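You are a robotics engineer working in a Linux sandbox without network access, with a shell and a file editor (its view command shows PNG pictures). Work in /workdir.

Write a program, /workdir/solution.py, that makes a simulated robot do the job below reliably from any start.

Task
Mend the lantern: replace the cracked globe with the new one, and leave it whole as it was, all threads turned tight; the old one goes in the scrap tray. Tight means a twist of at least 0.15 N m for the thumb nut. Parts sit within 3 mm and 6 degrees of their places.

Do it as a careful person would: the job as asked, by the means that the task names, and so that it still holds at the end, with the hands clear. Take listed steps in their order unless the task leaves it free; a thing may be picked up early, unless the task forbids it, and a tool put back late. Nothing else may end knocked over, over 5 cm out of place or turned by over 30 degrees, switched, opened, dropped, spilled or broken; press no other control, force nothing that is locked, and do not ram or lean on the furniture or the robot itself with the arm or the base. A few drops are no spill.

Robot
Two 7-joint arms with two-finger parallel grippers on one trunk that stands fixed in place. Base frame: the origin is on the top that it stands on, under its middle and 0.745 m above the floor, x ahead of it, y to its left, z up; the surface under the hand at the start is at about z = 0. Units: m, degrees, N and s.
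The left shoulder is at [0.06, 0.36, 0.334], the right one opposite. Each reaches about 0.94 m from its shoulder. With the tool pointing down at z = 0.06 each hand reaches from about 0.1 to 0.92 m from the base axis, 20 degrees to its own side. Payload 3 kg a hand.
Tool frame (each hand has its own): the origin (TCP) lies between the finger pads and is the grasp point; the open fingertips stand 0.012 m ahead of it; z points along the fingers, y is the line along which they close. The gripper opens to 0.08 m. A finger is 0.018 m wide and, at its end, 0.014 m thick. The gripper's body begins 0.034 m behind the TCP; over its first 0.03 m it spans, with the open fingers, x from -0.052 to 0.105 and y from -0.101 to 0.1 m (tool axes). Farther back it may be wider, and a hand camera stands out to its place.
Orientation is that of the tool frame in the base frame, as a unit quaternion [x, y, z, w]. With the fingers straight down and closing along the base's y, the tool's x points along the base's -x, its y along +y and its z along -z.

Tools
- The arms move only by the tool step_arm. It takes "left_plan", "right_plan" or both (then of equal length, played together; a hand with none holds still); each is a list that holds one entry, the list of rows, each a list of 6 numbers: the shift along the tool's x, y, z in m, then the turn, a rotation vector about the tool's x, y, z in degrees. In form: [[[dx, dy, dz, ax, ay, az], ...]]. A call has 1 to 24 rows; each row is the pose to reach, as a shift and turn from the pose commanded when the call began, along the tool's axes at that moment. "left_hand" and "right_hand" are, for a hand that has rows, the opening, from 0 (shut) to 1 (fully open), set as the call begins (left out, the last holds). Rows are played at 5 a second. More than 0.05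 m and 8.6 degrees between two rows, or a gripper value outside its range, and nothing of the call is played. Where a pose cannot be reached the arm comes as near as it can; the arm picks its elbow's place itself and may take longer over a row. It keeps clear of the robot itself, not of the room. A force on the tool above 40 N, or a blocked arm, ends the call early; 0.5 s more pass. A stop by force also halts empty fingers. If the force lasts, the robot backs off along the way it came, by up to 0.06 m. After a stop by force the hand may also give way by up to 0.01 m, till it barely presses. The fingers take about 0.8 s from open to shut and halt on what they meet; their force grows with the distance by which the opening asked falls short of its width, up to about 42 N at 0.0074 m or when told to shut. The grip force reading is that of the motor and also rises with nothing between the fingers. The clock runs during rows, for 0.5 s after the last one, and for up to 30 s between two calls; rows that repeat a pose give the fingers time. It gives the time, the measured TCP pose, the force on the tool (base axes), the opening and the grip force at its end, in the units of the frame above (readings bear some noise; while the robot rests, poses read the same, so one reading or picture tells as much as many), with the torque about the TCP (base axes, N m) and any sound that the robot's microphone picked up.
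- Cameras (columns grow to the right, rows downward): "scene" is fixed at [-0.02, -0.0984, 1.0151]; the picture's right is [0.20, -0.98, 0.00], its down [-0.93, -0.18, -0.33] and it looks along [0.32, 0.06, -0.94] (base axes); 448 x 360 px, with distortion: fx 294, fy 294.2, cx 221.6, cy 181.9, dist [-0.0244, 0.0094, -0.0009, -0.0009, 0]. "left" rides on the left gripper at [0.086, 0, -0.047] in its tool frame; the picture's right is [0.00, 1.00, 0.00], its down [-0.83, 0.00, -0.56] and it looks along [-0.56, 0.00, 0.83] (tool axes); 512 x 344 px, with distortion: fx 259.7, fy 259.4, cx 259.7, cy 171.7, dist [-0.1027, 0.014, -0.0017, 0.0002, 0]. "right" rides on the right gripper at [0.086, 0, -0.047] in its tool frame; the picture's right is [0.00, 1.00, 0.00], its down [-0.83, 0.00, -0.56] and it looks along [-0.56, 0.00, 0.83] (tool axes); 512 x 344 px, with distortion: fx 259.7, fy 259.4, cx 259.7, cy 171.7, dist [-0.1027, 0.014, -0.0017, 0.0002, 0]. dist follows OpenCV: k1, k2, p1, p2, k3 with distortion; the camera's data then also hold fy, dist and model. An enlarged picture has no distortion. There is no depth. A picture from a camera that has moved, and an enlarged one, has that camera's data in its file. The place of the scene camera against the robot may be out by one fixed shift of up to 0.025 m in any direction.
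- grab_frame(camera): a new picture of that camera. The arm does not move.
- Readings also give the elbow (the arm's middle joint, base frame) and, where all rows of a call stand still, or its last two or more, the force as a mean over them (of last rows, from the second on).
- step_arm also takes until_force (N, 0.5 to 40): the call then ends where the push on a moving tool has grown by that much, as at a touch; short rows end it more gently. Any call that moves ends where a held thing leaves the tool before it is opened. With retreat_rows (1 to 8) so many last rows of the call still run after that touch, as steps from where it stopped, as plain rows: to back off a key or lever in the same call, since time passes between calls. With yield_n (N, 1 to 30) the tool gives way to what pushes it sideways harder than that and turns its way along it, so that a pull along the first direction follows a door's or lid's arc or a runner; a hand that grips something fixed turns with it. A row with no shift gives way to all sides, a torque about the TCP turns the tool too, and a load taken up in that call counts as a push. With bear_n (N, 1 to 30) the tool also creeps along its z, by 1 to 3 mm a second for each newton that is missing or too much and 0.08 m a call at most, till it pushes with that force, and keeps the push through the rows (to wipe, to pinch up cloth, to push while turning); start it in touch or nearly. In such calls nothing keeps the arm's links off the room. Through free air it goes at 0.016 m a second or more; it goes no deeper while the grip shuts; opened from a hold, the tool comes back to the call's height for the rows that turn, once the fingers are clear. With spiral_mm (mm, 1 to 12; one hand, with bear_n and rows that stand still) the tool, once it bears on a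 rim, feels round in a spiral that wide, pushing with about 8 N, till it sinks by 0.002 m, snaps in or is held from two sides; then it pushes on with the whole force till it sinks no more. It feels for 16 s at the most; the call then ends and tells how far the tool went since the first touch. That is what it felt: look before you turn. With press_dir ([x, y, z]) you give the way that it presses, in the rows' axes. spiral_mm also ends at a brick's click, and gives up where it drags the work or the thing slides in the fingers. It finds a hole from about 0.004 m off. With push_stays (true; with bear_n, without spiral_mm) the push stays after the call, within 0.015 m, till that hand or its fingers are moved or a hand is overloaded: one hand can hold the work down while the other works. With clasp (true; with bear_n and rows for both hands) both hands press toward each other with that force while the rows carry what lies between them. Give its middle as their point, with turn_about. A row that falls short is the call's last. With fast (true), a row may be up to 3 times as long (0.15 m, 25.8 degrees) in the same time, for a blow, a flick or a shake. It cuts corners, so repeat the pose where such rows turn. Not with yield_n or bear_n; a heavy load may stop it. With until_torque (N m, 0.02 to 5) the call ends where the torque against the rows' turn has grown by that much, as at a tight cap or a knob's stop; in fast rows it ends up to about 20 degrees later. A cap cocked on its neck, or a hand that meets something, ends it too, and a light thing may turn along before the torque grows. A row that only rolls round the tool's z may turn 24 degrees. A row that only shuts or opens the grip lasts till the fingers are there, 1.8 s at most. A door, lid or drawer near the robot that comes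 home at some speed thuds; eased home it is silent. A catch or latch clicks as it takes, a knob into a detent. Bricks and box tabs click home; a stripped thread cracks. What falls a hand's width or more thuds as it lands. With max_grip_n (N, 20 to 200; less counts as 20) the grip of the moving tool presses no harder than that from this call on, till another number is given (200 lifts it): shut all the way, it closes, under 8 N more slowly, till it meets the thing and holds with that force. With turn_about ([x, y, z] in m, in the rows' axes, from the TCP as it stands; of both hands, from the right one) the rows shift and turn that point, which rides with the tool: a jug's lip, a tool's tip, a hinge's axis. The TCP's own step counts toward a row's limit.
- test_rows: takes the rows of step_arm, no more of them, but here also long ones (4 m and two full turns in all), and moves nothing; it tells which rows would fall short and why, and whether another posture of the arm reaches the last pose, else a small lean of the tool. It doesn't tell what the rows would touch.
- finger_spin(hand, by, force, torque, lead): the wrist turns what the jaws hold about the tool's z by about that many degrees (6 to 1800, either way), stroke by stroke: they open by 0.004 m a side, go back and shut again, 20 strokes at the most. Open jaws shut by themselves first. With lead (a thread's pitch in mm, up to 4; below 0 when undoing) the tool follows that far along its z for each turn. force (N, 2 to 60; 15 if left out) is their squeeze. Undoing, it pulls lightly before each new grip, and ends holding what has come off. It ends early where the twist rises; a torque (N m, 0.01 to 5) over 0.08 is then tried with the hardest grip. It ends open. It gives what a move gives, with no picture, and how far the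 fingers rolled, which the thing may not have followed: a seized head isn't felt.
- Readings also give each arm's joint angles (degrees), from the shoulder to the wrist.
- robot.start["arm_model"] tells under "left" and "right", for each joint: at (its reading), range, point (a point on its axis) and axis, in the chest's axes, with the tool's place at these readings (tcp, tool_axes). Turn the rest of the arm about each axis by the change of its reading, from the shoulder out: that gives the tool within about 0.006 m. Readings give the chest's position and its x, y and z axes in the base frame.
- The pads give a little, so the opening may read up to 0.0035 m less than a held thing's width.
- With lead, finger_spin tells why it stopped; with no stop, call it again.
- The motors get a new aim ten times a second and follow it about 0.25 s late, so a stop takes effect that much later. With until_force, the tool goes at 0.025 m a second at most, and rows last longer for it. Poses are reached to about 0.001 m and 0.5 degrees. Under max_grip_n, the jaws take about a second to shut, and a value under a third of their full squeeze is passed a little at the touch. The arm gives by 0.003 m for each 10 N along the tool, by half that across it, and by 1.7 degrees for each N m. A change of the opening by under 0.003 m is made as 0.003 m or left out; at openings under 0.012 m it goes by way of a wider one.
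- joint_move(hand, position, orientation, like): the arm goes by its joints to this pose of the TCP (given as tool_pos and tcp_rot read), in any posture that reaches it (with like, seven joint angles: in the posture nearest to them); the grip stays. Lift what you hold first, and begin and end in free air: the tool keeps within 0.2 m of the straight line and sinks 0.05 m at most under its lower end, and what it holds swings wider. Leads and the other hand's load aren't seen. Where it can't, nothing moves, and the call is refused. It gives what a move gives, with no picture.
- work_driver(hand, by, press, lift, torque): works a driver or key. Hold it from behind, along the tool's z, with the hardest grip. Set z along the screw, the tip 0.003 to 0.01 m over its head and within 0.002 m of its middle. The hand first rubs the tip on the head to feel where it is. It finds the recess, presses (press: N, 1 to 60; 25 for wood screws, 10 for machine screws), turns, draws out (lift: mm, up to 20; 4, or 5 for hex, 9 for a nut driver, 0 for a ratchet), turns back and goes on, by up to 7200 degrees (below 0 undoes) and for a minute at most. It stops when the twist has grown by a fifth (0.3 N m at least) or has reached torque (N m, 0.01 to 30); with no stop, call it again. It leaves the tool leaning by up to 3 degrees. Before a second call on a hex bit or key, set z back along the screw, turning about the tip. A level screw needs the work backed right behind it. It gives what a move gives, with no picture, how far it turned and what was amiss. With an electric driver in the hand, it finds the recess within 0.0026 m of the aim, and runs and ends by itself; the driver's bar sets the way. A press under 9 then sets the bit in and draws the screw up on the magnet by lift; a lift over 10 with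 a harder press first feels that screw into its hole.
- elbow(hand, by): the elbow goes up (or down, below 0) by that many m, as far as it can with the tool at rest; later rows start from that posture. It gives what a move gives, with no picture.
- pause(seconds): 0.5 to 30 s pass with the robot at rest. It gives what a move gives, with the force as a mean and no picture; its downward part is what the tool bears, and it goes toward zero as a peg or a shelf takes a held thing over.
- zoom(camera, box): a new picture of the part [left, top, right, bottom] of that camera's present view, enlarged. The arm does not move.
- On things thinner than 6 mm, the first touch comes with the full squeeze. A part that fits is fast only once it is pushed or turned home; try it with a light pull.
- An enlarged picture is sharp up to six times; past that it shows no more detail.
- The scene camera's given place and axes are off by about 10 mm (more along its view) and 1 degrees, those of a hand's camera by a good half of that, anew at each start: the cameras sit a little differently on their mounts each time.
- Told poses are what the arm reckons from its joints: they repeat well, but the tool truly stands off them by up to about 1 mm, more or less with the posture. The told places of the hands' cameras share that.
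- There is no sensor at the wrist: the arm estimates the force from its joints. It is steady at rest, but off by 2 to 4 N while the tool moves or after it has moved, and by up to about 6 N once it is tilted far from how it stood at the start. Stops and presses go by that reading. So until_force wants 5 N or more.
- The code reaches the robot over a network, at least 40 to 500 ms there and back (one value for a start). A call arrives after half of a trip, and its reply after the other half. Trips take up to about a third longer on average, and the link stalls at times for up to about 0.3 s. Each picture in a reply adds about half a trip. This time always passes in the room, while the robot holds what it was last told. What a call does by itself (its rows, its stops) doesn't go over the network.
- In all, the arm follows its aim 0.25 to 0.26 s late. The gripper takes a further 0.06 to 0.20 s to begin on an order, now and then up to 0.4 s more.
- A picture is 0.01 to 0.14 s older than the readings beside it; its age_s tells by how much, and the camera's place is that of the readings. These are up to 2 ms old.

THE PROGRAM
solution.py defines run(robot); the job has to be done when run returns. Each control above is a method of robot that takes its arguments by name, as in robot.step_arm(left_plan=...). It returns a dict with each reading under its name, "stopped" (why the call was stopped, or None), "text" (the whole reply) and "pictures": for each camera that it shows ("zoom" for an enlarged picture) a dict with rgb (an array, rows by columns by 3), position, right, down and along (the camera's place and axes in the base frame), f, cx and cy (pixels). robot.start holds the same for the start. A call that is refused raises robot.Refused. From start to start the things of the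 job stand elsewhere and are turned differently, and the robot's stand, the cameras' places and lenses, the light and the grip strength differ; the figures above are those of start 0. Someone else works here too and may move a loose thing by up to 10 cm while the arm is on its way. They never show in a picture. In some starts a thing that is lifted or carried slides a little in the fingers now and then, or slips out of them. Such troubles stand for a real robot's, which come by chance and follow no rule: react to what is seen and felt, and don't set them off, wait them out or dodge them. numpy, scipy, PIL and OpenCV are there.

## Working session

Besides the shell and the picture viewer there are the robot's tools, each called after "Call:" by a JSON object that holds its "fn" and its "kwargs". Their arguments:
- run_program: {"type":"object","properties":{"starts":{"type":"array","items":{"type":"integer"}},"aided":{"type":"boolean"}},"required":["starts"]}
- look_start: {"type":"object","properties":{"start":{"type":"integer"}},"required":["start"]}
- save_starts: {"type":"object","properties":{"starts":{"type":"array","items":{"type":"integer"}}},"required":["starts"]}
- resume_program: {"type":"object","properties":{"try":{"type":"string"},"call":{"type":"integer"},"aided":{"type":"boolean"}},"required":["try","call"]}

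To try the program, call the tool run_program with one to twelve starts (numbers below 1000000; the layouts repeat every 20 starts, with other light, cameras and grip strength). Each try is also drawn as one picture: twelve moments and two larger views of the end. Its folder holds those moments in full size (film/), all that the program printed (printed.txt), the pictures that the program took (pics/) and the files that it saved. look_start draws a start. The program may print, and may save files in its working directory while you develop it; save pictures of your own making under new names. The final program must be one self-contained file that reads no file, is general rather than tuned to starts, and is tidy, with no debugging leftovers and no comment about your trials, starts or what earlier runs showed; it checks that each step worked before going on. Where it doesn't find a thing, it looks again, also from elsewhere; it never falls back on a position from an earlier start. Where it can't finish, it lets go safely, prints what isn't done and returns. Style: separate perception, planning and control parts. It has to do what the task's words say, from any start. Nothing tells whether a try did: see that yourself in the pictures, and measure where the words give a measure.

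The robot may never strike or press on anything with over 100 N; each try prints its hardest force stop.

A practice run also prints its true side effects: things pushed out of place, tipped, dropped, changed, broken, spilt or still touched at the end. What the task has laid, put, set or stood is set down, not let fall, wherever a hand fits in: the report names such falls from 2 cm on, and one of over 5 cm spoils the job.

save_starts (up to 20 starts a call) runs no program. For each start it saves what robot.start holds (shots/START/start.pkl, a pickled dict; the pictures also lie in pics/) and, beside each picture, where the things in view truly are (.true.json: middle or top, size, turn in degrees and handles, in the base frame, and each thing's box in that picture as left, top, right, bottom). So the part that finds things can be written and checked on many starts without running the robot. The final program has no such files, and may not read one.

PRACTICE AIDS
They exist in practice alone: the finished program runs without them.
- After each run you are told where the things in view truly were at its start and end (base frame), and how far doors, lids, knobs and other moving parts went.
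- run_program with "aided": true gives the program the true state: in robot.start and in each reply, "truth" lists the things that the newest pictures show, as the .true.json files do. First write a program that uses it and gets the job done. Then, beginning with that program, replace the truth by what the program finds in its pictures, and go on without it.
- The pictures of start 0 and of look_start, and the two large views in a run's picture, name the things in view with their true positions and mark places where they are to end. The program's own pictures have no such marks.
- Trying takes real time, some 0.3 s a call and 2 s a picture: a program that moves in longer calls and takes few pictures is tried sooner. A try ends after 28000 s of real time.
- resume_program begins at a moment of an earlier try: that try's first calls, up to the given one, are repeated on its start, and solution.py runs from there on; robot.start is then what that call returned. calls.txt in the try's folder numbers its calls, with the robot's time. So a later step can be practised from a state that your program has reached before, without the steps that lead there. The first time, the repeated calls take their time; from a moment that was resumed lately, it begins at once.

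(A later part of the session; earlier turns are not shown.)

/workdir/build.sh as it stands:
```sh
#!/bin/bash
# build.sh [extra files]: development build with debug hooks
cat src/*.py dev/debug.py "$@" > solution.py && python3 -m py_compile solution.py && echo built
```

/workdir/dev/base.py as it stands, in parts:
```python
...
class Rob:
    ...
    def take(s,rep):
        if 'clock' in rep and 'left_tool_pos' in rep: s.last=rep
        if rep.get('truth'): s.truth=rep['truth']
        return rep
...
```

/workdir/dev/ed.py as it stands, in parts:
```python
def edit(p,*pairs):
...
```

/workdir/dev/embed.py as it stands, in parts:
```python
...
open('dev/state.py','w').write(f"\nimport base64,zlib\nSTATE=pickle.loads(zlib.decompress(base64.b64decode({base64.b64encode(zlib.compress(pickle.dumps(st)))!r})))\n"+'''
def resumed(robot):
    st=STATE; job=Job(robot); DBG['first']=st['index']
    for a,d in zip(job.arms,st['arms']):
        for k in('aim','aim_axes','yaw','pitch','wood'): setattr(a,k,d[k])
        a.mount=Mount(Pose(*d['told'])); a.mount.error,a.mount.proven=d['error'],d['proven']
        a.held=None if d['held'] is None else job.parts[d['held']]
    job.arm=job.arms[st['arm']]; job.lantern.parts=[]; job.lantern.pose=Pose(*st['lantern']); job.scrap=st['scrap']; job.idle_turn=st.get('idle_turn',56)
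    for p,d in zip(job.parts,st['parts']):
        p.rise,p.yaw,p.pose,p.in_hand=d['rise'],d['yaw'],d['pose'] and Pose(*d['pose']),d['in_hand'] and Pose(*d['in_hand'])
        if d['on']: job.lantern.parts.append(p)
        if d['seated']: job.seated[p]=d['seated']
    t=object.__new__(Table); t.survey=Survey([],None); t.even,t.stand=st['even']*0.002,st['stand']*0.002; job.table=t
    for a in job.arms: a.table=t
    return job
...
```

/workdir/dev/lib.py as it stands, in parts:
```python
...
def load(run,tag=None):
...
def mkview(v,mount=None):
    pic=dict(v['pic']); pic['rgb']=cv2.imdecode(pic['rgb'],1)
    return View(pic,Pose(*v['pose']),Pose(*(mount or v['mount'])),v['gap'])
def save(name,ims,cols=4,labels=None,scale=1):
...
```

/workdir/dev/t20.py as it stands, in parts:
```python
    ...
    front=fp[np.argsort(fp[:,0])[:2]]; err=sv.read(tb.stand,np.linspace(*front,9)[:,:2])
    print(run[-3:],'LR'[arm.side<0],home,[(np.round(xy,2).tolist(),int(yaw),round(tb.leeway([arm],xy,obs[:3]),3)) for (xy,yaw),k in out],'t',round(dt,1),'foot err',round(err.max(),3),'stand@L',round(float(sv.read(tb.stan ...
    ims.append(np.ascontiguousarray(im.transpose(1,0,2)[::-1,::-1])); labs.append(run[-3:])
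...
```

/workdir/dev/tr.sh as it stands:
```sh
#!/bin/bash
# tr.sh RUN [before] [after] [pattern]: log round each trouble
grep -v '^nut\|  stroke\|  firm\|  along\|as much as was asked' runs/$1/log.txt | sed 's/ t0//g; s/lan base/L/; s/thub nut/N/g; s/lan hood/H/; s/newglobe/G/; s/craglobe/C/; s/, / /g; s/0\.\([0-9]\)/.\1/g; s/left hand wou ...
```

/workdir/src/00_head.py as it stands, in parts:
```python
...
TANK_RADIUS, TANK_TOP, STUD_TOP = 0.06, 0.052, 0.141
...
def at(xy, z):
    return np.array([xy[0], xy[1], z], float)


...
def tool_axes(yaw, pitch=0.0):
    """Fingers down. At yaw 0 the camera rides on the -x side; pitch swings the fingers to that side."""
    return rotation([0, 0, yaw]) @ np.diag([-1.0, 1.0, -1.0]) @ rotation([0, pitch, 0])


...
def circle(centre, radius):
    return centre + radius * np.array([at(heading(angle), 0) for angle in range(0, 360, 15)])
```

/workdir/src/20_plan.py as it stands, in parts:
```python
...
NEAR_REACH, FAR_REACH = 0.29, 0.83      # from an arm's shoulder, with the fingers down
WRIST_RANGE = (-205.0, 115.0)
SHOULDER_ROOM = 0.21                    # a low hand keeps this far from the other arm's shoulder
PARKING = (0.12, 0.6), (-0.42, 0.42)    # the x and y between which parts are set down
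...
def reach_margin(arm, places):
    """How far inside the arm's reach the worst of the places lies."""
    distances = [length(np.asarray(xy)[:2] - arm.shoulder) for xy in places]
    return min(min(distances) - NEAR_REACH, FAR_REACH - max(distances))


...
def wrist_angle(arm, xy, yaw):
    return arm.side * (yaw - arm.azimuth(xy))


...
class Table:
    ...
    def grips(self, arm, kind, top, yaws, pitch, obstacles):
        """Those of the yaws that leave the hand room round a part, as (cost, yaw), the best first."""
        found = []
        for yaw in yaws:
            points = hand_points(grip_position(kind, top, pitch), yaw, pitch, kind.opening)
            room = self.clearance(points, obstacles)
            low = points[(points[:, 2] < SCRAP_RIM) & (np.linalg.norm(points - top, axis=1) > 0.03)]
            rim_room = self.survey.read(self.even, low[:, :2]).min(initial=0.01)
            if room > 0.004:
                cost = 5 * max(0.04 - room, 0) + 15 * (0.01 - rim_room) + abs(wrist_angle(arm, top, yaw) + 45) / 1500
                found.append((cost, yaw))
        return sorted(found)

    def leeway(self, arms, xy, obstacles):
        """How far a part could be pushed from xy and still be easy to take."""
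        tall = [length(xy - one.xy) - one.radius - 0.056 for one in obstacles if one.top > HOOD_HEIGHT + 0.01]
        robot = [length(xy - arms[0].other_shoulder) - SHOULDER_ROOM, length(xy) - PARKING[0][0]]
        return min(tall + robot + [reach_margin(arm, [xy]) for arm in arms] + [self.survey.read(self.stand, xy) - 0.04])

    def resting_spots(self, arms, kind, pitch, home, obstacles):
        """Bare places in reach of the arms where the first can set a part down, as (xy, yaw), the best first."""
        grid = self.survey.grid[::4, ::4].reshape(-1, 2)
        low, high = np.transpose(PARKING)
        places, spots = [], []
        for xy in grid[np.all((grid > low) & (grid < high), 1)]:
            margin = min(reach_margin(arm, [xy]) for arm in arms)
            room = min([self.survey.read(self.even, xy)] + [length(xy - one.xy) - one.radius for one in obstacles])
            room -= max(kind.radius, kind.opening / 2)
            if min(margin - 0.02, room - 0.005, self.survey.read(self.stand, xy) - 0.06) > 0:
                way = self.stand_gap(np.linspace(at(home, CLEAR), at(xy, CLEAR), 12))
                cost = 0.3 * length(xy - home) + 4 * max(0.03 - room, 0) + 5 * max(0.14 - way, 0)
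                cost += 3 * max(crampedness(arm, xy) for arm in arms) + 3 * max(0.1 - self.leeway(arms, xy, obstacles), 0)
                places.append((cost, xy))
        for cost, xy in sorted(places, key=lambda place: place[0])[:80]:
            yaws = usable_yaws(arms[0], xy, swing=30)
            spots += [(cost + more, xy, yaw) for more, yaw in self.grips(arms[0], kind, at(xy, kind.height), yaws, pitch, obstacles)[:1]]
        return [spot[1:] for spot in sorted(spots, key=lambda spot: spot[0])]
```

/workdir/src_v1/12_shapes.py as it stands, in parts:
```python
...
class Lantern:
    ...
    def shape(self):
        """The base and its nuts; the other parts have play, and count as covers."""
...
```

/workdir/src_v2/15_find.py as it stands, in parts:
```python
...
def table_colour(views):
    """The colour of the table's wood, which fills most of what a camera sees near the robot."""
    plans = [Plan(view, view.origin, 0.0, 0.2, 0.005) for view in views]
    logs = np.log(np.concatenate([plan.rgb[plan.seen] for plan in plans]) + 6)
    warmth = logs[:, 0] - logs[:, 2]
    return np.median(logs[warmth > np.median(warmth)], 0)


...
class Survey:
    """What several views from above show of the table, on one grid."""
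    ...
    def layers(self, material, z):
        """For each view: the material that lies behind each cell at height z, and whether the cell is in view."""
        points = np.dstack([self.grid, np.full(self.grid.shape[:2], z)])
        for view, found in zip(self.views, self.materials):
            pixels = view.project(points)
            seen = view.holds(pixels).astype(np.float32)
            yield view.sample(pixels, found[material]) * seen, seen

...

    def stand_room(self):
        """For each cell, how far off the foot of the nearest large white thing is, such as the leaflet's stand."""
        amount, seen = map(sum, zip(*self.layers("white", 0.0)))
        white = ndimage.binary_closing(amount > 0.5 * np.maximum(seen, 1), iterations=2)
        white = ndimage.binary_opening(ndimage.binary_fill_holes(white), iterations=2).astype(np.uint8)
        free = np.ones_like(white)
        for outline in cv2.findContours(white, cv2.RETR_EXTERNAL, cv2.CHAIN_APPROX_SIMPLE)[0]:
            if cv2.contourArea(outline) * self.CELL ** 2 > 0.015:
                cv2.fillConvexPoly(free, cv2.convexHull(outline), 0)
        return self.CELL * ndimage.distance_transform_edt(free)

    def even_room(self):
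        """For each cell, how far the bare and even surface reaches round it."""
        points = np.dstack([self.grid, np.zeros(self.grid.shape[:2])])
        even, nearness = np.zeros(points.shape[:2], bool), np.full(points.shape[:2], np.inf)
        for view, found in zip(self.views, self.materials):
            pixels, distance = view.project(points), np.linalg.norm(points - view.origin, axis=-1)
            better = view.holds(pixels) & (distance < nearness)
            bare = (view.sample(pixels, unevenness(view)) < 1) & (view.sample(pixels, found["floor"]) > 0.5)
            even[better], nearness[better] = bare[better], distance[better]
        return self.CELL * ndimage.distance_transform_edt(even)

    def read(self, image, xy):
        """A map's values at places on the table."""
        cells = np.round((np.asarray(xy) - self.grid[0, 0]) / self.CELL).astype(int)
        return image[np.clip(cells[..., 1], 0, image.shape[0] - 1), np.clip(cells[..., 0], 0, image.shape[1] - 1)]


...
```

View /workdir/my/white.png

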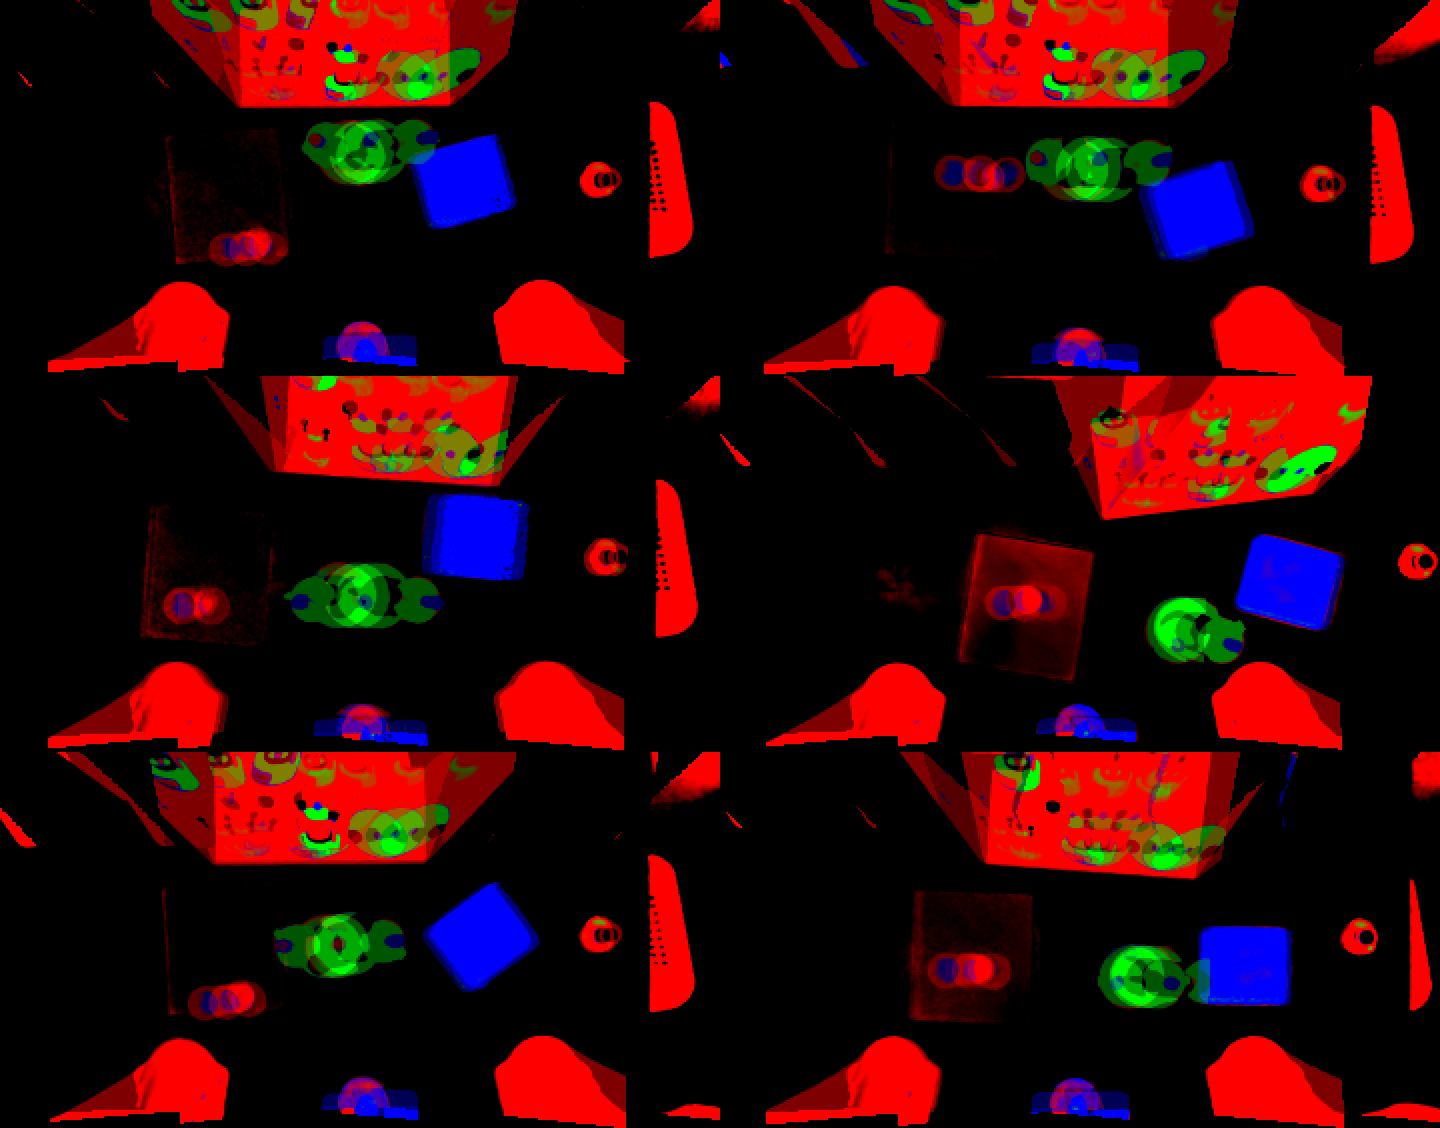

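```bash
cd /workdir && python3 - <<'E'
s=open('src/15_find.py').read()
a=s.index('    def stand_room'); b=s.index('    def even_room')
s=s[:a]+'''    def stand_room(self):
        """For each cell, how far off the foot of the leaflet's stand is: a large white thing that covers the far table."""
        votes = np.zeros(self.grid.shape[:2])
        for amount, seen in self.layers("white", 0.0):
            white = cv2.morphologyEx((amount > 0.6).astype(np.uint8), cv2.MORPH_OPEN, np.ones((2, 2), np.uint8))
            covered = np.zeros_like(white)
            for outline in cv2.findContours(white, cv2.RETR_EXTERNAL, cv2.CHAIN_APPROX_SIMPLE)[0]:
                if cv2.contourArea(outline) * self.CELL ** 2 > 0.008 and self.grid[0, outline[..., 0].max(), 0] > 0.55:
                    cv2.fillConvexPoly(covered, cv2.convexHull(outline), 1)
            votes += np.where(covered, 1, -seen)
        return self.CELL * ndimage.distance_transform_edt(votes <= 0)

'''+s[b:]
open('src/15_find.py','w').write(s)
E
python3 -m dev.t20 $(cd runs; ls -d 013_start1{00,01,02,03,04,05,06,07,08,09,10,11} 022_start11{2,8} 024_start117 024_start132 022_start12{1,3,4,7} ) | sed 's/np.float64//g'
```

```text
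100 L [ 0.147 -0.097] [([0.38, 0.11], -90, (0.099)), ([0.51, 0.32], -60, 0.162), ([0.56, 0.21], -60, (0.148))] t 0.2 foot err 0.014 stand@L 0.319
101 L [0.145 0.04 ] [([0.41, -0.29], -90, 0.092), ([0.49, 0.42], -60, (0.092)), ([0.37, 0.03], -90, (0.084))] t 0.2 foot err 0.016 stand@L 0.344
102 L [0.382 0.002] [([0.38, 0.24], -30, 0.054), ([0.48, 0.42], -30, (0.123)), ([0.17, -0.05], -120, 0.06)] t 0.1 foot err 0.016 stand@L 0.108
103 L [ 0.194 -0.117] [([0.46, 0.35], -60, 0.112), ([0.56, 0.35], -60, 0.208), ([0.49, 0.22], -60, (0.109))] t 0.2 foot err 0.004 stand@L 0.282
104 L [ 0.206 -0.2  ] [([0.46, 0.35], -60, 0.112), ([0.43, 0.13], -120, 0.09), ([0.49, 0.22], -60, 0.165)] t 0.2 foot err 0.006 stand@L 0.226
105 L [ 0.355 -0.014] [([0.45, 0.42], -30, 0.1), ([0.14, -0.1], -120, 0.051), ([0.17, 0.03], -30, 0.051)] t 0.2 foot err 0.016 stand@L 0.136
106 L [ 0.31  -0.005] [([0.45, 0.42], -30, 0.1), ([0.4, 0.3], -60, 0.053), ([0.14, -0.1], 0, 0.051)] t 0.1 foot err 0.011 stand@L 0.176
107 L [0.224 0.066] [([0.46, 0.42], -60, (0.063)), ([0.13, -0.11], -30, 0.039), ([0.4, -0.29], -120, 0.098)] t 0.1 foot err 0.009 stand@L 0.232
108 L [0.261 0.012] [([0.51, 0.42], -30, 0.163), ([0.59, 0.42], -60, 0.243), ([0.56, 0.29], -60, (0.132))] t 0.1 foot err 0.067 stand@L 0.238
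109 L [ 0.373 -0.001] [([0.48, 0.42], -30, (0.126)), ([0.19, 0.05], -30, 0.048), ([0.16, -0.1], -120, 0.065)] t 0.2 foot err 0.016 stand@L 0.116
110 L [ 0.224 -0.097] [([0.45, 0.42], -60, 0.1), ([0.59, 0.42], -30, 0.243), ([0.49, 0.3], -60, (0.147))] t 0.1 foot err 0.009 stand@L 0.256
111 L [0.268 0.085] [([0.33, -0.34], -150, 0.065), ([0.4, 0.4], -120, 0.05), ([0.43, -0.27], -60, 0.098)] t 0.2 foot err 0.014 stand@L 0.216
112 L [ 0.192 -0.103] [([0.45, 0.42], -30, 0.1), ([0.53, 0.42], -30, 0.179), ([0.51, 0.27], -60, 0.169)] t 0.1 foot err 0.009 stand@L 0.252
118 L [0.313 0.046] [([0.38, 0.29], -30, 0.04), ([0.37, 0.22], -90, 0.045), ([0.16, -0.1], -90, 0.065)] t 0.1 foot err 0.009 stand@L 0.168
121 L [0.145 0.04 ] [([0.41, -0.27], -90, 0.091), ([0.37, -0.32], -150, 0.084), ([0.37, -0.02], -90, (0.084))] t 0.2 foot err 0.014 stand@L 0.34
123 L [ 0.194 -0.117] [([0.46, 0.34], -60, 0.113), ([0.45, 0.42], -30, 0.1), ([0.51, 0.22], -60, (0.104))] t 0.2 foot err 0.009 stand@L 0.287
124 L [ 0.206 -0.2  ] [([0.45, 0.3], -60, 0.1), ([0.56, 0.32], -60, 0.21), ([0.49, 0.19], -60, 0.169)] t 0.2 foot err 0.014 stand@L 0.232
127 L [0.224 0.066] [([0.13, -0.11], -30, 0.041), ([0.46, 0.42], -60, (0.063)), ([0.4, -0.29], -120, 0.095)] t 0.1 foot err 0.009 stand@L 0.228
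117 L [ 0.255 -0.121] [([0.16, 0.03], -60, 0.041), ([0.32, 0.03], -120, 0.029), ([0.45, 0.42], -30, 0.1)] t 0.1 foot err 0.014 stand@L 0.202
132 L [ 0.192 -0.103] [([0.45, 0.42], -30, 0.1), ([0.59, 0.42], -30, 0.243), ([0.53, 0.29], -60, 0.182)] t 0.2 foot err 0.016 stand@L 0.26
```

View /workdir/my/spots.png

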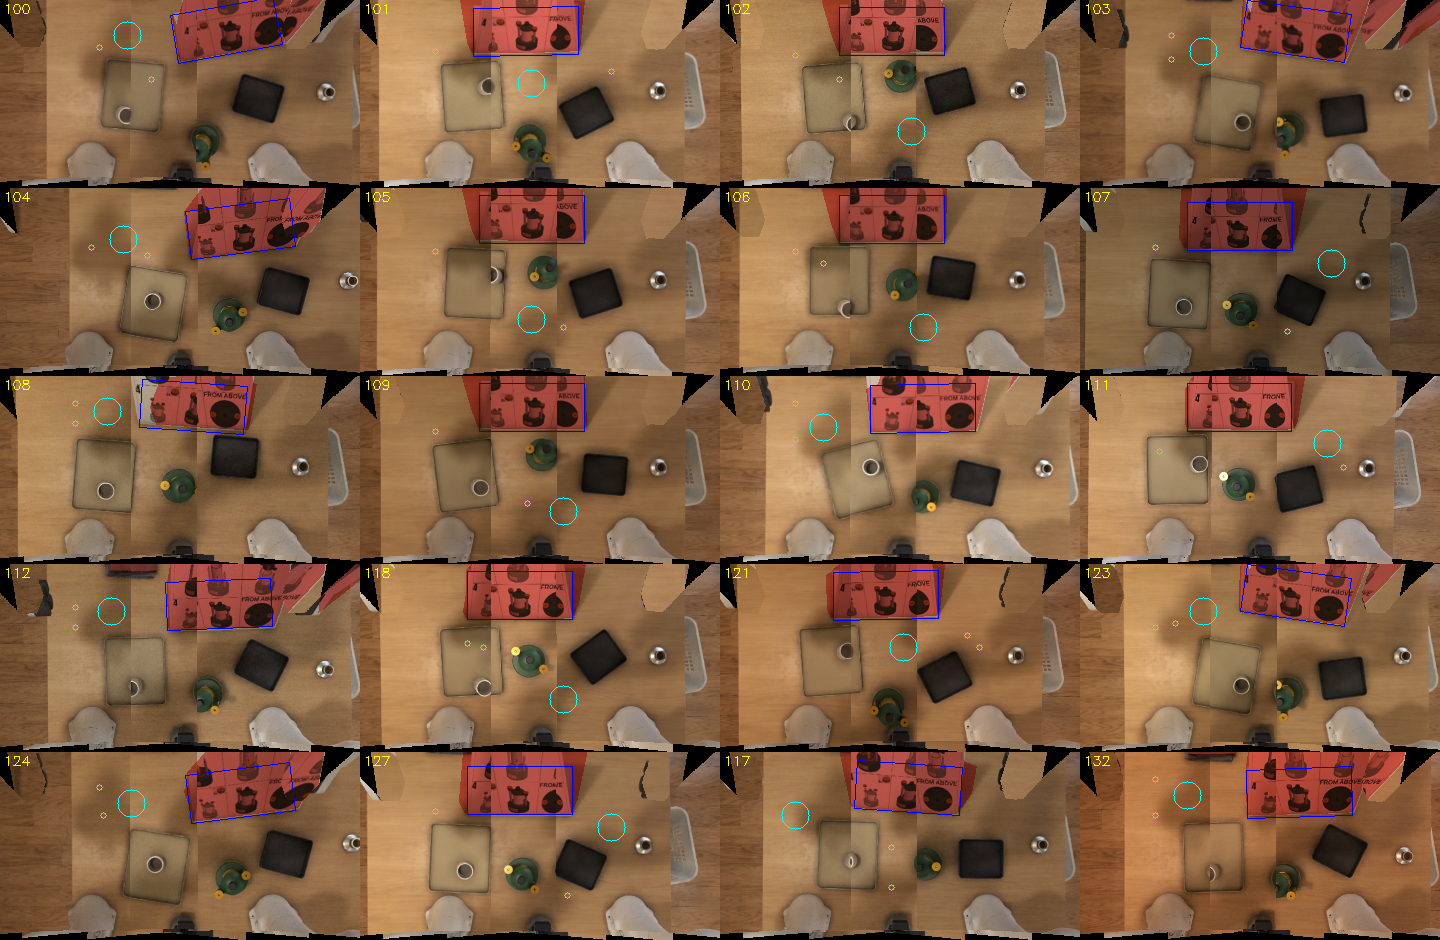

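```bash
cd /workdir && python3 - <<'E'
from dev.ed import edit
edit('src/15_find.py',("votes += np.where(covered, 1, -seen)","votes += np.where(covered, 1.1, -seen)"))
s=open('src/20_plan.py').read()
a=s.index('    def leeway'); b=s.index('    def resting_spots')
s=s[:a]+'''    def hemmed_in(self, arm, xy, home):
        """The share of the table round xy from which a part that strayed there would be hard for both arms to take."""
        points = np.concatenate([circle(at(xy, 0), radius)[:, :2] for radius in (0.04, 0.07, 0.1)])
        own, other, trunk, lantern = (np.linalg.norm(points - one, axis=1) for one in (arm.shoulder, arm.other_shoulder, 0, home))
        reached = sum((near > NEAR_REACH) & (near < FAR_REACH) & (far > SHOULDER_ROOM) for near, far in ((own, other), (other, own)))
        free = (trunk > PARKING[0][0]) & (lantern > 2 * TANK_RADIUS) & (self.survey.read(self.stand, points) > 0.045)
        return 1 - np.mean(free & (reached > 0))

'''+s[b:]
s=s.replace("3 * max(0.1 - self.leeway(arms, xy, obstacles), 0)","1.5 * self.hemmed_in(arms[0], xy, home)")
open('src/20_plan.py','w').write(s)
edit('dev/t20.py',("round(tb.leeway([arm],xy,obs[:3]),3)","round(float(tb.hemmed_in(arm,xy,home)),2)"))
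E
python3 -m dev.t20 $(cd runs; ls -d 013_start1{00,01,02,03,04,05,06,07,08,09,10,11} 022_start11{2,8} 024_start117 024_start108 ) | sed 's/np.float64//g'
```

```text
100 L [ 0.147 -0.097] [([0.37, 0.13], -90, 0.0), ([0.4, 0.21], -60, 0.0), ([0.56, 0.21], -60, 0.0)] t 0.2 foot err 0.014 stand@L 0.319
101 L [0.145 0.04 ] [([0.35, -0.06], -120, 0.01), ([0.37, 0.05], -90, 0.07), ([0.38, -0.34], -120, 0.0)] t 0.2 foot err 0.016 stand@L 0.344
102 L [0.382 0.002] [([0.37, 0.3], -60, 0.01), ([0.21, -0.08], 0, 0.06), ([0.41, -0.37], -120, 0.0)] t 0.2 foot err 0.016 stand@L 0.108
103 L [ 0.194 -0.117] [([0.33, 0.14], -120, 0.0), ([0.4, 0.32], -60, 0.0), ([0.49, 0.22], -60, 0.0)] t 0.2 foot err 0.004 stand@L 0.282
104 L [ 0.206 -0.2  ] [([0.38, 0.27], -30, 0.0), ([0.43, 0.13], -120, 0.0), ([0.49, 0.22], -60, 0.0)] t 0.2 foot err 0.004 stand@L 0.226
105 L [ 0.355 -0.014] [([0.43, 0.42], -30, 0.01), ([0.38, 0.32], -60, 0.04), ([0.43, -0.35], -90, 0.0)] t 0.2 foot err 0.016 stand@L 0.136
106 L [ 0.31  -0.005] [([0.45, 0.42], -30, 0.0), ([0.41, -0.37], -120, 0.0), ([0.37, 0.26], -30, 0.06)] t 0.2 foot err 0.011 stand@L 0.176
107 L [0.224 0.066] [([0.37, -0.19], -210, 0.1), ([0.38, 0.35], -30, 0.15), ([0.4, -0.3], -120, 0.0)] t 0.2 foot err 0.009 stand@L 0.232
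108 L [0.261 0.012] [([0.37, 0.24], -180, 0.0), ([0.38, 0.34], -150, 0.0), ([0.54, 0.32], -60, 0.0)] t 0.2 foot err 0.051 stand@L 0.238
109 L [ 0.373 -0.001] [([0.37, 0.3], -150, 0.01), ([0.43, -0.35], -210, 0.0), ([0.17, -0.1], -60, 0.1)] t 0.2 foot err 0.016 stand@L 0.116
110 L [ 0.224 -0.097] [([0.35, 0.24], -90, 0.0), ([0.45, 0.42], -60, 0.0), ([0.49, 0.3], -60, 0.0)] t 0.2 foot err 0.009 stand@L 0.256
111 L [0.268 0.085] [([0.38, 0.38], -90, 0.03), ([0.38, 0.34], -120, 0.06), ([0.4, -0.3], -120, 0.0)] t 0.2 foot err 0.014 stand@L 0.216
112 L [ 0.192 -0.103] [([0.33, 0.14], -180, 0.0), ([0.45, 0.42], -30, 0.0), ([0.51, 0.27], -60, 0.0)] t 0.2 foot err 0.009 stand@L 0.252
118 L [0.313 0.046] [([0.46, -0.32], -180, 0.0), ([0.4, -0.37], -210, 0.01), ([0.37, 0.29], -30, 0.08)] t 0.2 foot err 0.009 stand@L 0.168
108 L [0.261 0.012] [([0.37, 0.24], -180, 0.0), ([0.38, 0.32], -150, 0.0), ([0.54, 0.32], -60, 0.0)] t 0.2 foot err 0.054 stand@L 0.236
117 L [ 0.255 -0.121] [([0.37, 0.27], -150, 0.0), ([0.4, -0.37], -180, 0.04), ([0.45, 0.42], -30, 0.0)] t 0.2 foot err 0.014 stand@L 0.202
```

View /workdir/my/spots.png

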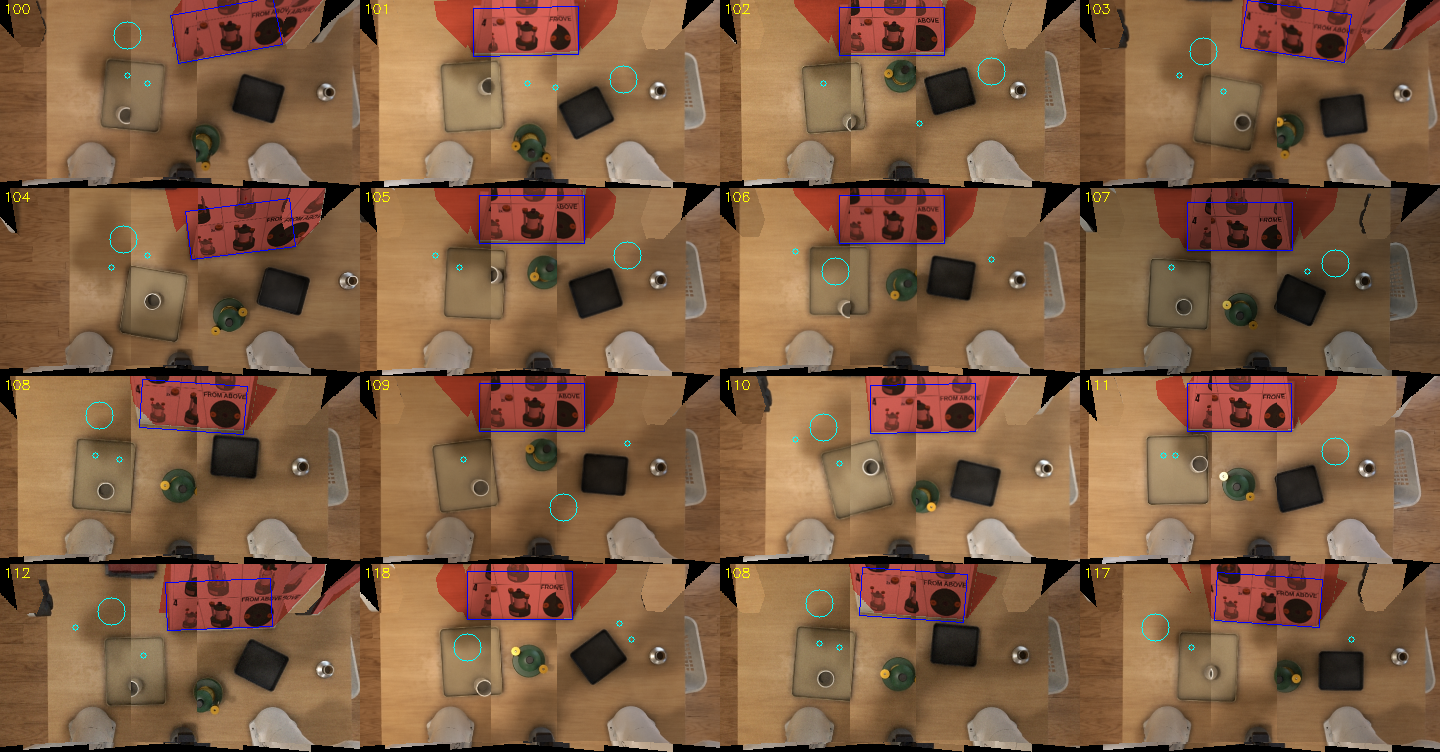

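```bash
cd /workdir && python3 - <<'E'
from dev.lib import *
ims=[]
for run in ('013_start108','013_start110'):
    vs=load(run,'survey')[:3]; views=[mkview(v) for v in vs]; sv=Survey(views,table_colour(views))
    for a,s in sv.layers('white',0.0): ims.append(np.ascontiguousarray(np.dstack([a*255,a*255,s*120]).transpose(1,0,2)[::-1,::-1]))
save('my/white.png',ims,3)
E
```

```text
(no output)
```

View /workdir/my/white.png

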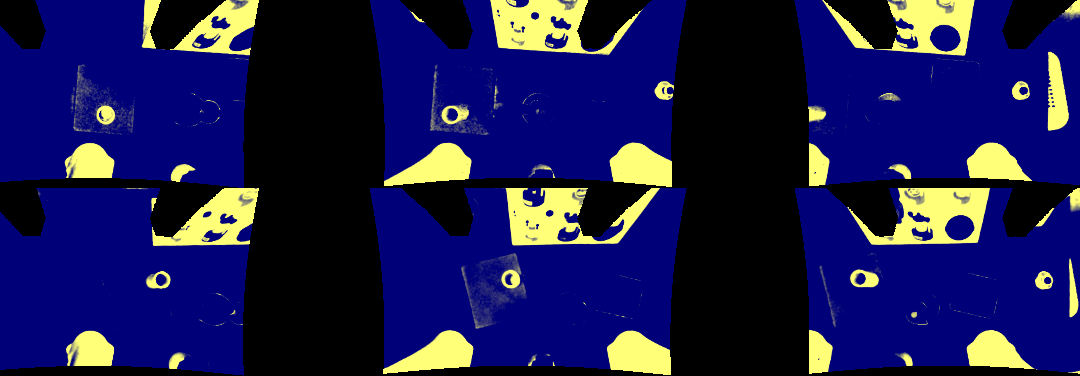

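```bash
cd /workdir && python3 - <<'E'
from dev.ed import edit
edit('src/15_find.py',("votes += np.where(covered, 1.1, -seen)","votes += np.where(covered, 1, -seen)"),("** 2 > 0.008 and","** 2 > 0.0015 and"),
("a large white thing that covers the far table.","the white that covers the far table."))
E
python3 -m dev.t20 $(cd runs; ls -d 013_start1{00,01,02,03,04,05,06,07,08,09,10,11} 022_start11{2,8} 024_start117 024_start108 ) | sed 's/np.float64//g' | cut -c1-150
```

```text
100 L [ 0.147 -0.097] [([0.37, 0.13], -90, 0.0), ([0.4, 0.21], -60, 0.0), ([0.56, 0.21], -60, 0.0)] t 0.2 foot err 0.014 stand@L 0.319
101 L [0.145 0.04 ] [([0.35, -0.06], -120, 0.01), ([0.37, 0.05], -90, 0.07), ([0.38, -0.34], -120, 0.0)] t 0.2 foot err 0.016 stand@L 0.344
102 L [0.382 0.002] [([0.37, 0.3], -60, 0.01), ([0.21, -0.08], 0, 0.06), ([0.41, -0.37], -120, 0.0)] t 0.2 foot err 0.016 stand@L 0.108
103 L [ 0.194 -0.117] [([0.33, 0.14], -120, 0.0), ([0.4, 0.32], -60, 0.0), ([0.49, 0.22], -60, 0.0)] t 0.2 foot err 0.004 stand@L 0.282
104 L [ 0.206 -0.2  ] [([0.38, 0.27], -30, 0.0), ([0.43, 0.13], -120, 0.0), ([0.49, 0.22], -60, 0.0)] t 0.2 foot err 0.006 stand@L 0.226
105 L [ 0.355 -0.014] [([0.45, 0.42], -30, 0.0), ([0.38, 0.32], -60, 0.03), ([0.45, -0.34], -120, 0.0)] t 0.2 foot err 0.016 stand@L 0.136
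106 L [ 0.31  -0.005] [([0.45, 0.42], -30, 0.0), ([0.41, -0.37], -120, 0.0), ([0.37, 0.26], -30, 0.06)] t 0.2 foot err 0.011 stand@L 0.176
107 L [0.224 0.066] [([0.51, -0.3], -180, 0.0), ([0.46, 0.42], -60, 0.11), ([0.4, -0.29], -120, 0.0)] t 0.2 foot err 0.009 stand@L 0.232
108 L [0.261 0.012] [([0.37, 0.24], -180, 0.0), ([0.38, 0.34], -150, 0.0), ([0.54, 0.35], -60, 0.0)] t 0.2 foot err 0.02 stand@L 0.238
109 L [ 0.373 -0.001] [([0.45, -0.34], -180, 0.0), ([0.37, 0.3], -150, 0.01), ([0.17, -0.1], -60, 0.1)] t 0.2 foot err 0.016 stand@L 0.116
110 L [ 0.224 -0.097] [([0.35, 0.24], -90, 0.0), ([0.45, 0.42], -60, 0.0), ([0.49, 0.3], -60, 0.0)] t 0.2 foot err 0.009 stand@L 0.256
111 L [0.268 0.085] [([0.38, 0.38], -90, 0.03), ([0.51, 0.42], -60, 0.06), ([0.41, -0.29], -120, 0.0)] t 0.1 foot err 0.014 stand@L 0.216
112 L [ 0.192 -0.103] [([0.33, 0.14], -180, 0.0), ([0.45, 0.42], -30, 0.0), ([0.51, 0.27], -60, 0.0)] t 0.1 foot err 0.009 stand@L 0.252
118 L [0.313 0.046] [([0.38, 0.32], -30, 0.1), ([0.37, 0.26], -90, 0.11), ([0.49, -0.32], -90, 0.0)] t 0.1 foot err 0.009 stand@L 0.168
108 L [0.261 0.012] [([0.37, 0.24], -180, 0.0), ([0.38, 0.32], -150, 0.0), ([0.54, 0.35], -60, 0.0)] t 0.2 foot err 0.018 stand@L 0.236
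117 L [ 0.255 -0.121] [([0.37, 0.27], -150, 0.0), ([0.4, -0.37], -180, 0.04), ([0.45, 0.42], -30, 0.0)] t 0.2 foot err 0.014 stand@L 0.202
```

```bash
cd /workdir
python3 dev/embed.py 024_start105 6 && ./build.sh dev/state.py
```

```text
resume 024_start105 381
built
```

Call:
{"fn": "resume_program", "kwargs": {"try": "024_start105", "call": 381, "aided": true}}

```text
start 105: the program crashed; ended at 616 s after 0 calls; force stops 0; side effects: none; picture: runs/025_start105/film.png
truly, at the start (base frame, m): lantern base middle [0.355, -0.014, 0.071], turned -60.0 degrees; new globe middle [0.343, 0.17, 0.042], turned 151.0 degrees; lantern hood middle [0.355, -0.014, 0.143], turned -60.0 degrees; thumb nut middle [0.331, 0.028, 0.139], turned -60.0 degrees; thumb nut middle [0.379, -0.055, 0.139], turned -60.0 degrees; cracked globe middle [0.355, -0.014, 0.09], turned -60.0 degrees; scrap tray top [0.28, -0.227, 0.004], turned -72.0 degrees; leaflet middle [0.575, 0.03, 0.133], turned -90.0 degrees; scrap tray middle [0.28, -0.227, 0.015], turned -72.0 degrees
truly, at the end (base frame, m): lantern base middle [0.355, -0.017, 0.071], turned -57.0 degrees; lantern hood middle [0.142, -0.064, 0.021], turned -30.0 degrees; thumb nut middle [0.462, -0.272, 0.007], turned 46.0 degrees; thumb nut middle [0.206, 0.063, 0.007], turned -173.0 degrees; cracked globe middle [0.278, -0.23, 0.042], turned -120.0 degrees; scrap tray top [0.28, -0.227, 0.004], turned -72.0 degrees; leaflet middle [0.575, 0.03, 0.133], turned -90.0 degrees; scrap tray middle [0.28, -0.227, 0.015], turned -72.0 degrees; parts tray middle [0.316, 0.253, 0.008], turned -93.0 degrees
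Traceback (most recent call last):
  File "solution.py", line 1715, in run
    job = Job(robot)
  File "solution.py", line 1426, in __init__
    super().__init__(robot)
    ~~~~~~~~~~~~~~~~^^^^^^^
  File "solution.py", line 1012, in __init__
    self.arms = [Arm(robot, name) for name in ("left", "right")]
                 ~~~^^^^^^^^^^^^^
  File "solution.py", line 801, in __init__
    self.lens = robot.start["pictures"][name]
                ~~~~~~~~~~~~~~~~~~~~~~~^^^^^^
KeyError: 'left'
```

```bash
cd /workdir && python3 - <<'E'
from dev.ed import edit
edit('dev/embed.py',("def resumed(robot):\n","_run=run\ndef run(robot):\n    robot.start['pictures']={n:robot.grab_frame(camera=n)['pictures'][n] for n in('left','right')}\n    _run(robot)\ndef resumed(robot):\n"))
E
python3 dev/embed.py 024_start105 6 && ./build.sh dev/state.py
```

```text
resume 024_start105 381
built
```

Call:
{"fn": "resume_program", "kwargs": {"try": "024_start105", "call": 381, "aided": true}}

```text
start 105: the program ran to its end; ended at 1362 s after 494 calls; force stops 0; side effects: none; picture: runs/026_start105/film.png
truly, at the start (base frame, m): lantern base middle [0.355, -0.014, 0.071], turned -60.0 degrees; new globe middle [0.343, 0.17, 0.042], turned 151.0 degrees; lantern hood middle [0.355, -0.014, 0.143], turned -60.0 degrees; thumb nut middle [0.331, 0.028, 0.139], turned -60.0 degrees; thumb nut middle [0.379, -0.055, 0.139], turned -60.0 degrees; cracked globe middle [0.355, -0.014, 0.09], turned -60.0 degrees; scrap tray top [0.28, -0.227, 0.004], turned -72.0 degrees; leaflet middle [0.575, 0.03, 0.133], turned -90.0 degrees; scrap tray middle [0.28, -0.227, 0.015], turned -72.0 degrees
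truly, at the end (base frame, m): lantern base middle [0.352, -0.016, 0.071], turned -68.0 degrees; new globe middle [0.352, -0.016, 0.09], turned 173.0 degrees; lantern hood middle [0.352, -0.016, 0.143], turned -68.0 degrees; thumb nut middle [0.334, 0.028, 0.139], turned -68.0 degrees; thumb nut middle [0.37, -0.06, 0.139], turned 135.0 degrees; cracked globe middle [0.278, -0.23, 0.042], turned -120.0 degrees; scrap tray top [0.28, -0.227, 0.004], turned -72.0 degrees; leaflet middle [0.575, 0.03, 0.133], turned -90.0 degrees; parts tray middle [0.316, 0.253, 0.008], turned -93.0 degrees
Trouble: the hood is not where it just was
Trouble: something is in the way of the left hand
A nut is tight, at about 0.27 N m.
A nut is tight, at about 0.34 N m.
The lantern is mended.
```

```bash
cd /workdir; sed -i "s#; s/0\\\\.\\\\(\[0-9\]\\\\)/.\\\\1/g##" dev/tr.sh; cat dev/tr.sh | tail -1 | cut -c1-300; dev/tr.sh 026_start105 3 22 "not where it just" | cut -c1-200
```

```text
grep -v '^nut\|  stroke\|  firm\|  along\|as much as was asked' runs/$1/log.txt | sed 's/ t0//g; s/lan base/L/; s/thub nut/N/g; s/lan hood/H/; s/newglobe/G/; s/craglobe/C/; s/, / /g; s/left hand would fall short//; s/right hand would fall short//' | grep -B${2:-5} -A${3:-5} "${4:-TROUBLE}" | cut -c1
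  #1 [621] hood sup 0.85 [141.  -64.3  40.6] yaw -29.8 tilt 0.0 
grip hood [ 0.141  -0.0643] (np.float64(-119.84674992460063) 0.0)
  #2 [632] hood sup 0.08 [140.  -62.5  44.3] yaw -34.2 tilt 0.0 
TROUBLE the hood is not where it just was 632.1 
   truth L [0.355 -0.017 0.071] -57.0 | G [0.355 -0.017 0.09] -176.0 | H [0.089 -0.144 0.021] -35.0 | N [0.462 -0.272 0.007] 46.0 | N [0.206 0.063 0.007] -173.0 | C [0.278 -0.23 0.042] -120.0
  #3 [639] hood sup 0.15 [123.1 -84.5  42.9] yaw 18.5 tilt 0.0 
   scores [0.76 0.68 0.39 0.36 0.33]
  #7 [659] hood sup 0.81 [  88.9 -144.4   40.5] yaw -34.9 tilt 0.0 
  #8 [665] hood sup 0.82 [  89.2 -144.7   40.5] yaw -35.0 tilt 0.1 
   test [   0.0892   -0.1447    0.0315 -124.9894    0.    ] : row 14 15 16 17 18 19 (row 14: the arm would meet the robot's body; short by 0.004 m and 0.0 degrees; another posture of the arm reaches t
grip hood [ 0.0892 -0.1447] (np.float64(-124.98937108417408) -15.0)
  #9 [677] hood sup 0.85 [  88.9 -144.1   40.7] yaw -35.0 tilt 0.0 
pull hood [-0.5 -1.1 -1.7] 0.0211
pull hood [ 0.8 -0.5 -2.8] 0.0211
  #10 [696] held hood sup 0.80 [348.4 224.7 200.5] yaw 22.3 tilt 0.6 in hand [ 0.7 -0.5  2.6] pitch -15.3 gap 0.0211
spot [0.35  0.224] -60.0 None
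  ~[700.0] l [0.3506 0.2244 0.1763] yaw -60 err [  0.2   0.1 121.6] F [0.3 0.2 -0.6] Tz 0.2 gap 0.0208 q7 -6.8 left hand out of reach approached as far as the arm can {'left hand out of reach approach
  ~[701.0] l [0.3505 0.2245 0.1763] yaw -60 err [  0.1   0.2 121.6] F [0.2 0.2 -0.6] Tz 0.2 gap 0.0208 q7 -6.8 left hand out of reach approached as far as the arm can {'left hand out of reach approach
TROUBLE something is in the way of the left hand 701.0 
   truth L [0.355 -0.017 0.071] -57.0 | G [0.355 -0.017 0.09] -176.0 | H [0.351 0.225 0.149] 21.0 t1 | N [0.462 -0.272 0.007] 46.0 | N [0.206 0.063 0.007] -173.0 | C [0.278 -0.23 0.042] -120.0
  #11 [708] held hood sup 0.88 [ 432.7 -352.1  199.6] yaw -39.1 tilt 0.9 in hand [ 1.7 -0.2  6.4] pitch -15.3 gap 0.0208
spot [ 0.43  -0.352] -120.0 None
  #12 [722] held hood sup 0.86 [ 429.8 -352.4   40.8] yaw -39.0 tilt 0.3 in hand [ 1.7 -0.1  6.4] pitch -15.3 gap 0.0208
down hood True -0.2 [-0.3  0.7  1.3]
  #13 [725] hood sup 0.85 [ 430.3 -352.6   40.1] yaw -39.2 tilt 0.1 
  #14 [729] hood sup 0.79 [ 429.5 -353.    40.8] yaw -39.2 tilt 0.1 
```

```bash
cd /workdir && python3 - <<'E'
from dev.ed import edit
edit('src/20_plan.py',
('''                cost = 5 * max(0.04 - room, 0) + 15 * (0.01 - rim_room) + abs(wrist_angle(arm, top, yaw) + 45) / 1500
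                found.append((cost, yaw))
''','''                wrist = top - WRIST_LENGTH * tool_axes(yaw, pitch)[:, 2]
                cost = 5 * max(0.04 - room, 0) + 15 * (0.01 - rim_room) + 10 * max(0.02 - reach_margin(arm, [wrist]), 0)
                found.append((cost + abs(wrist_angle(arm, top, yaw) + 45) / 1500, yaw))
'''),
("WRIST_RANGE = (-205.0, 115.0)","WRIST_RANGE, WRIST_LENGTH = (-205.0, 115.0), 0.21"))
E
./build.sh
```

```text
built
```

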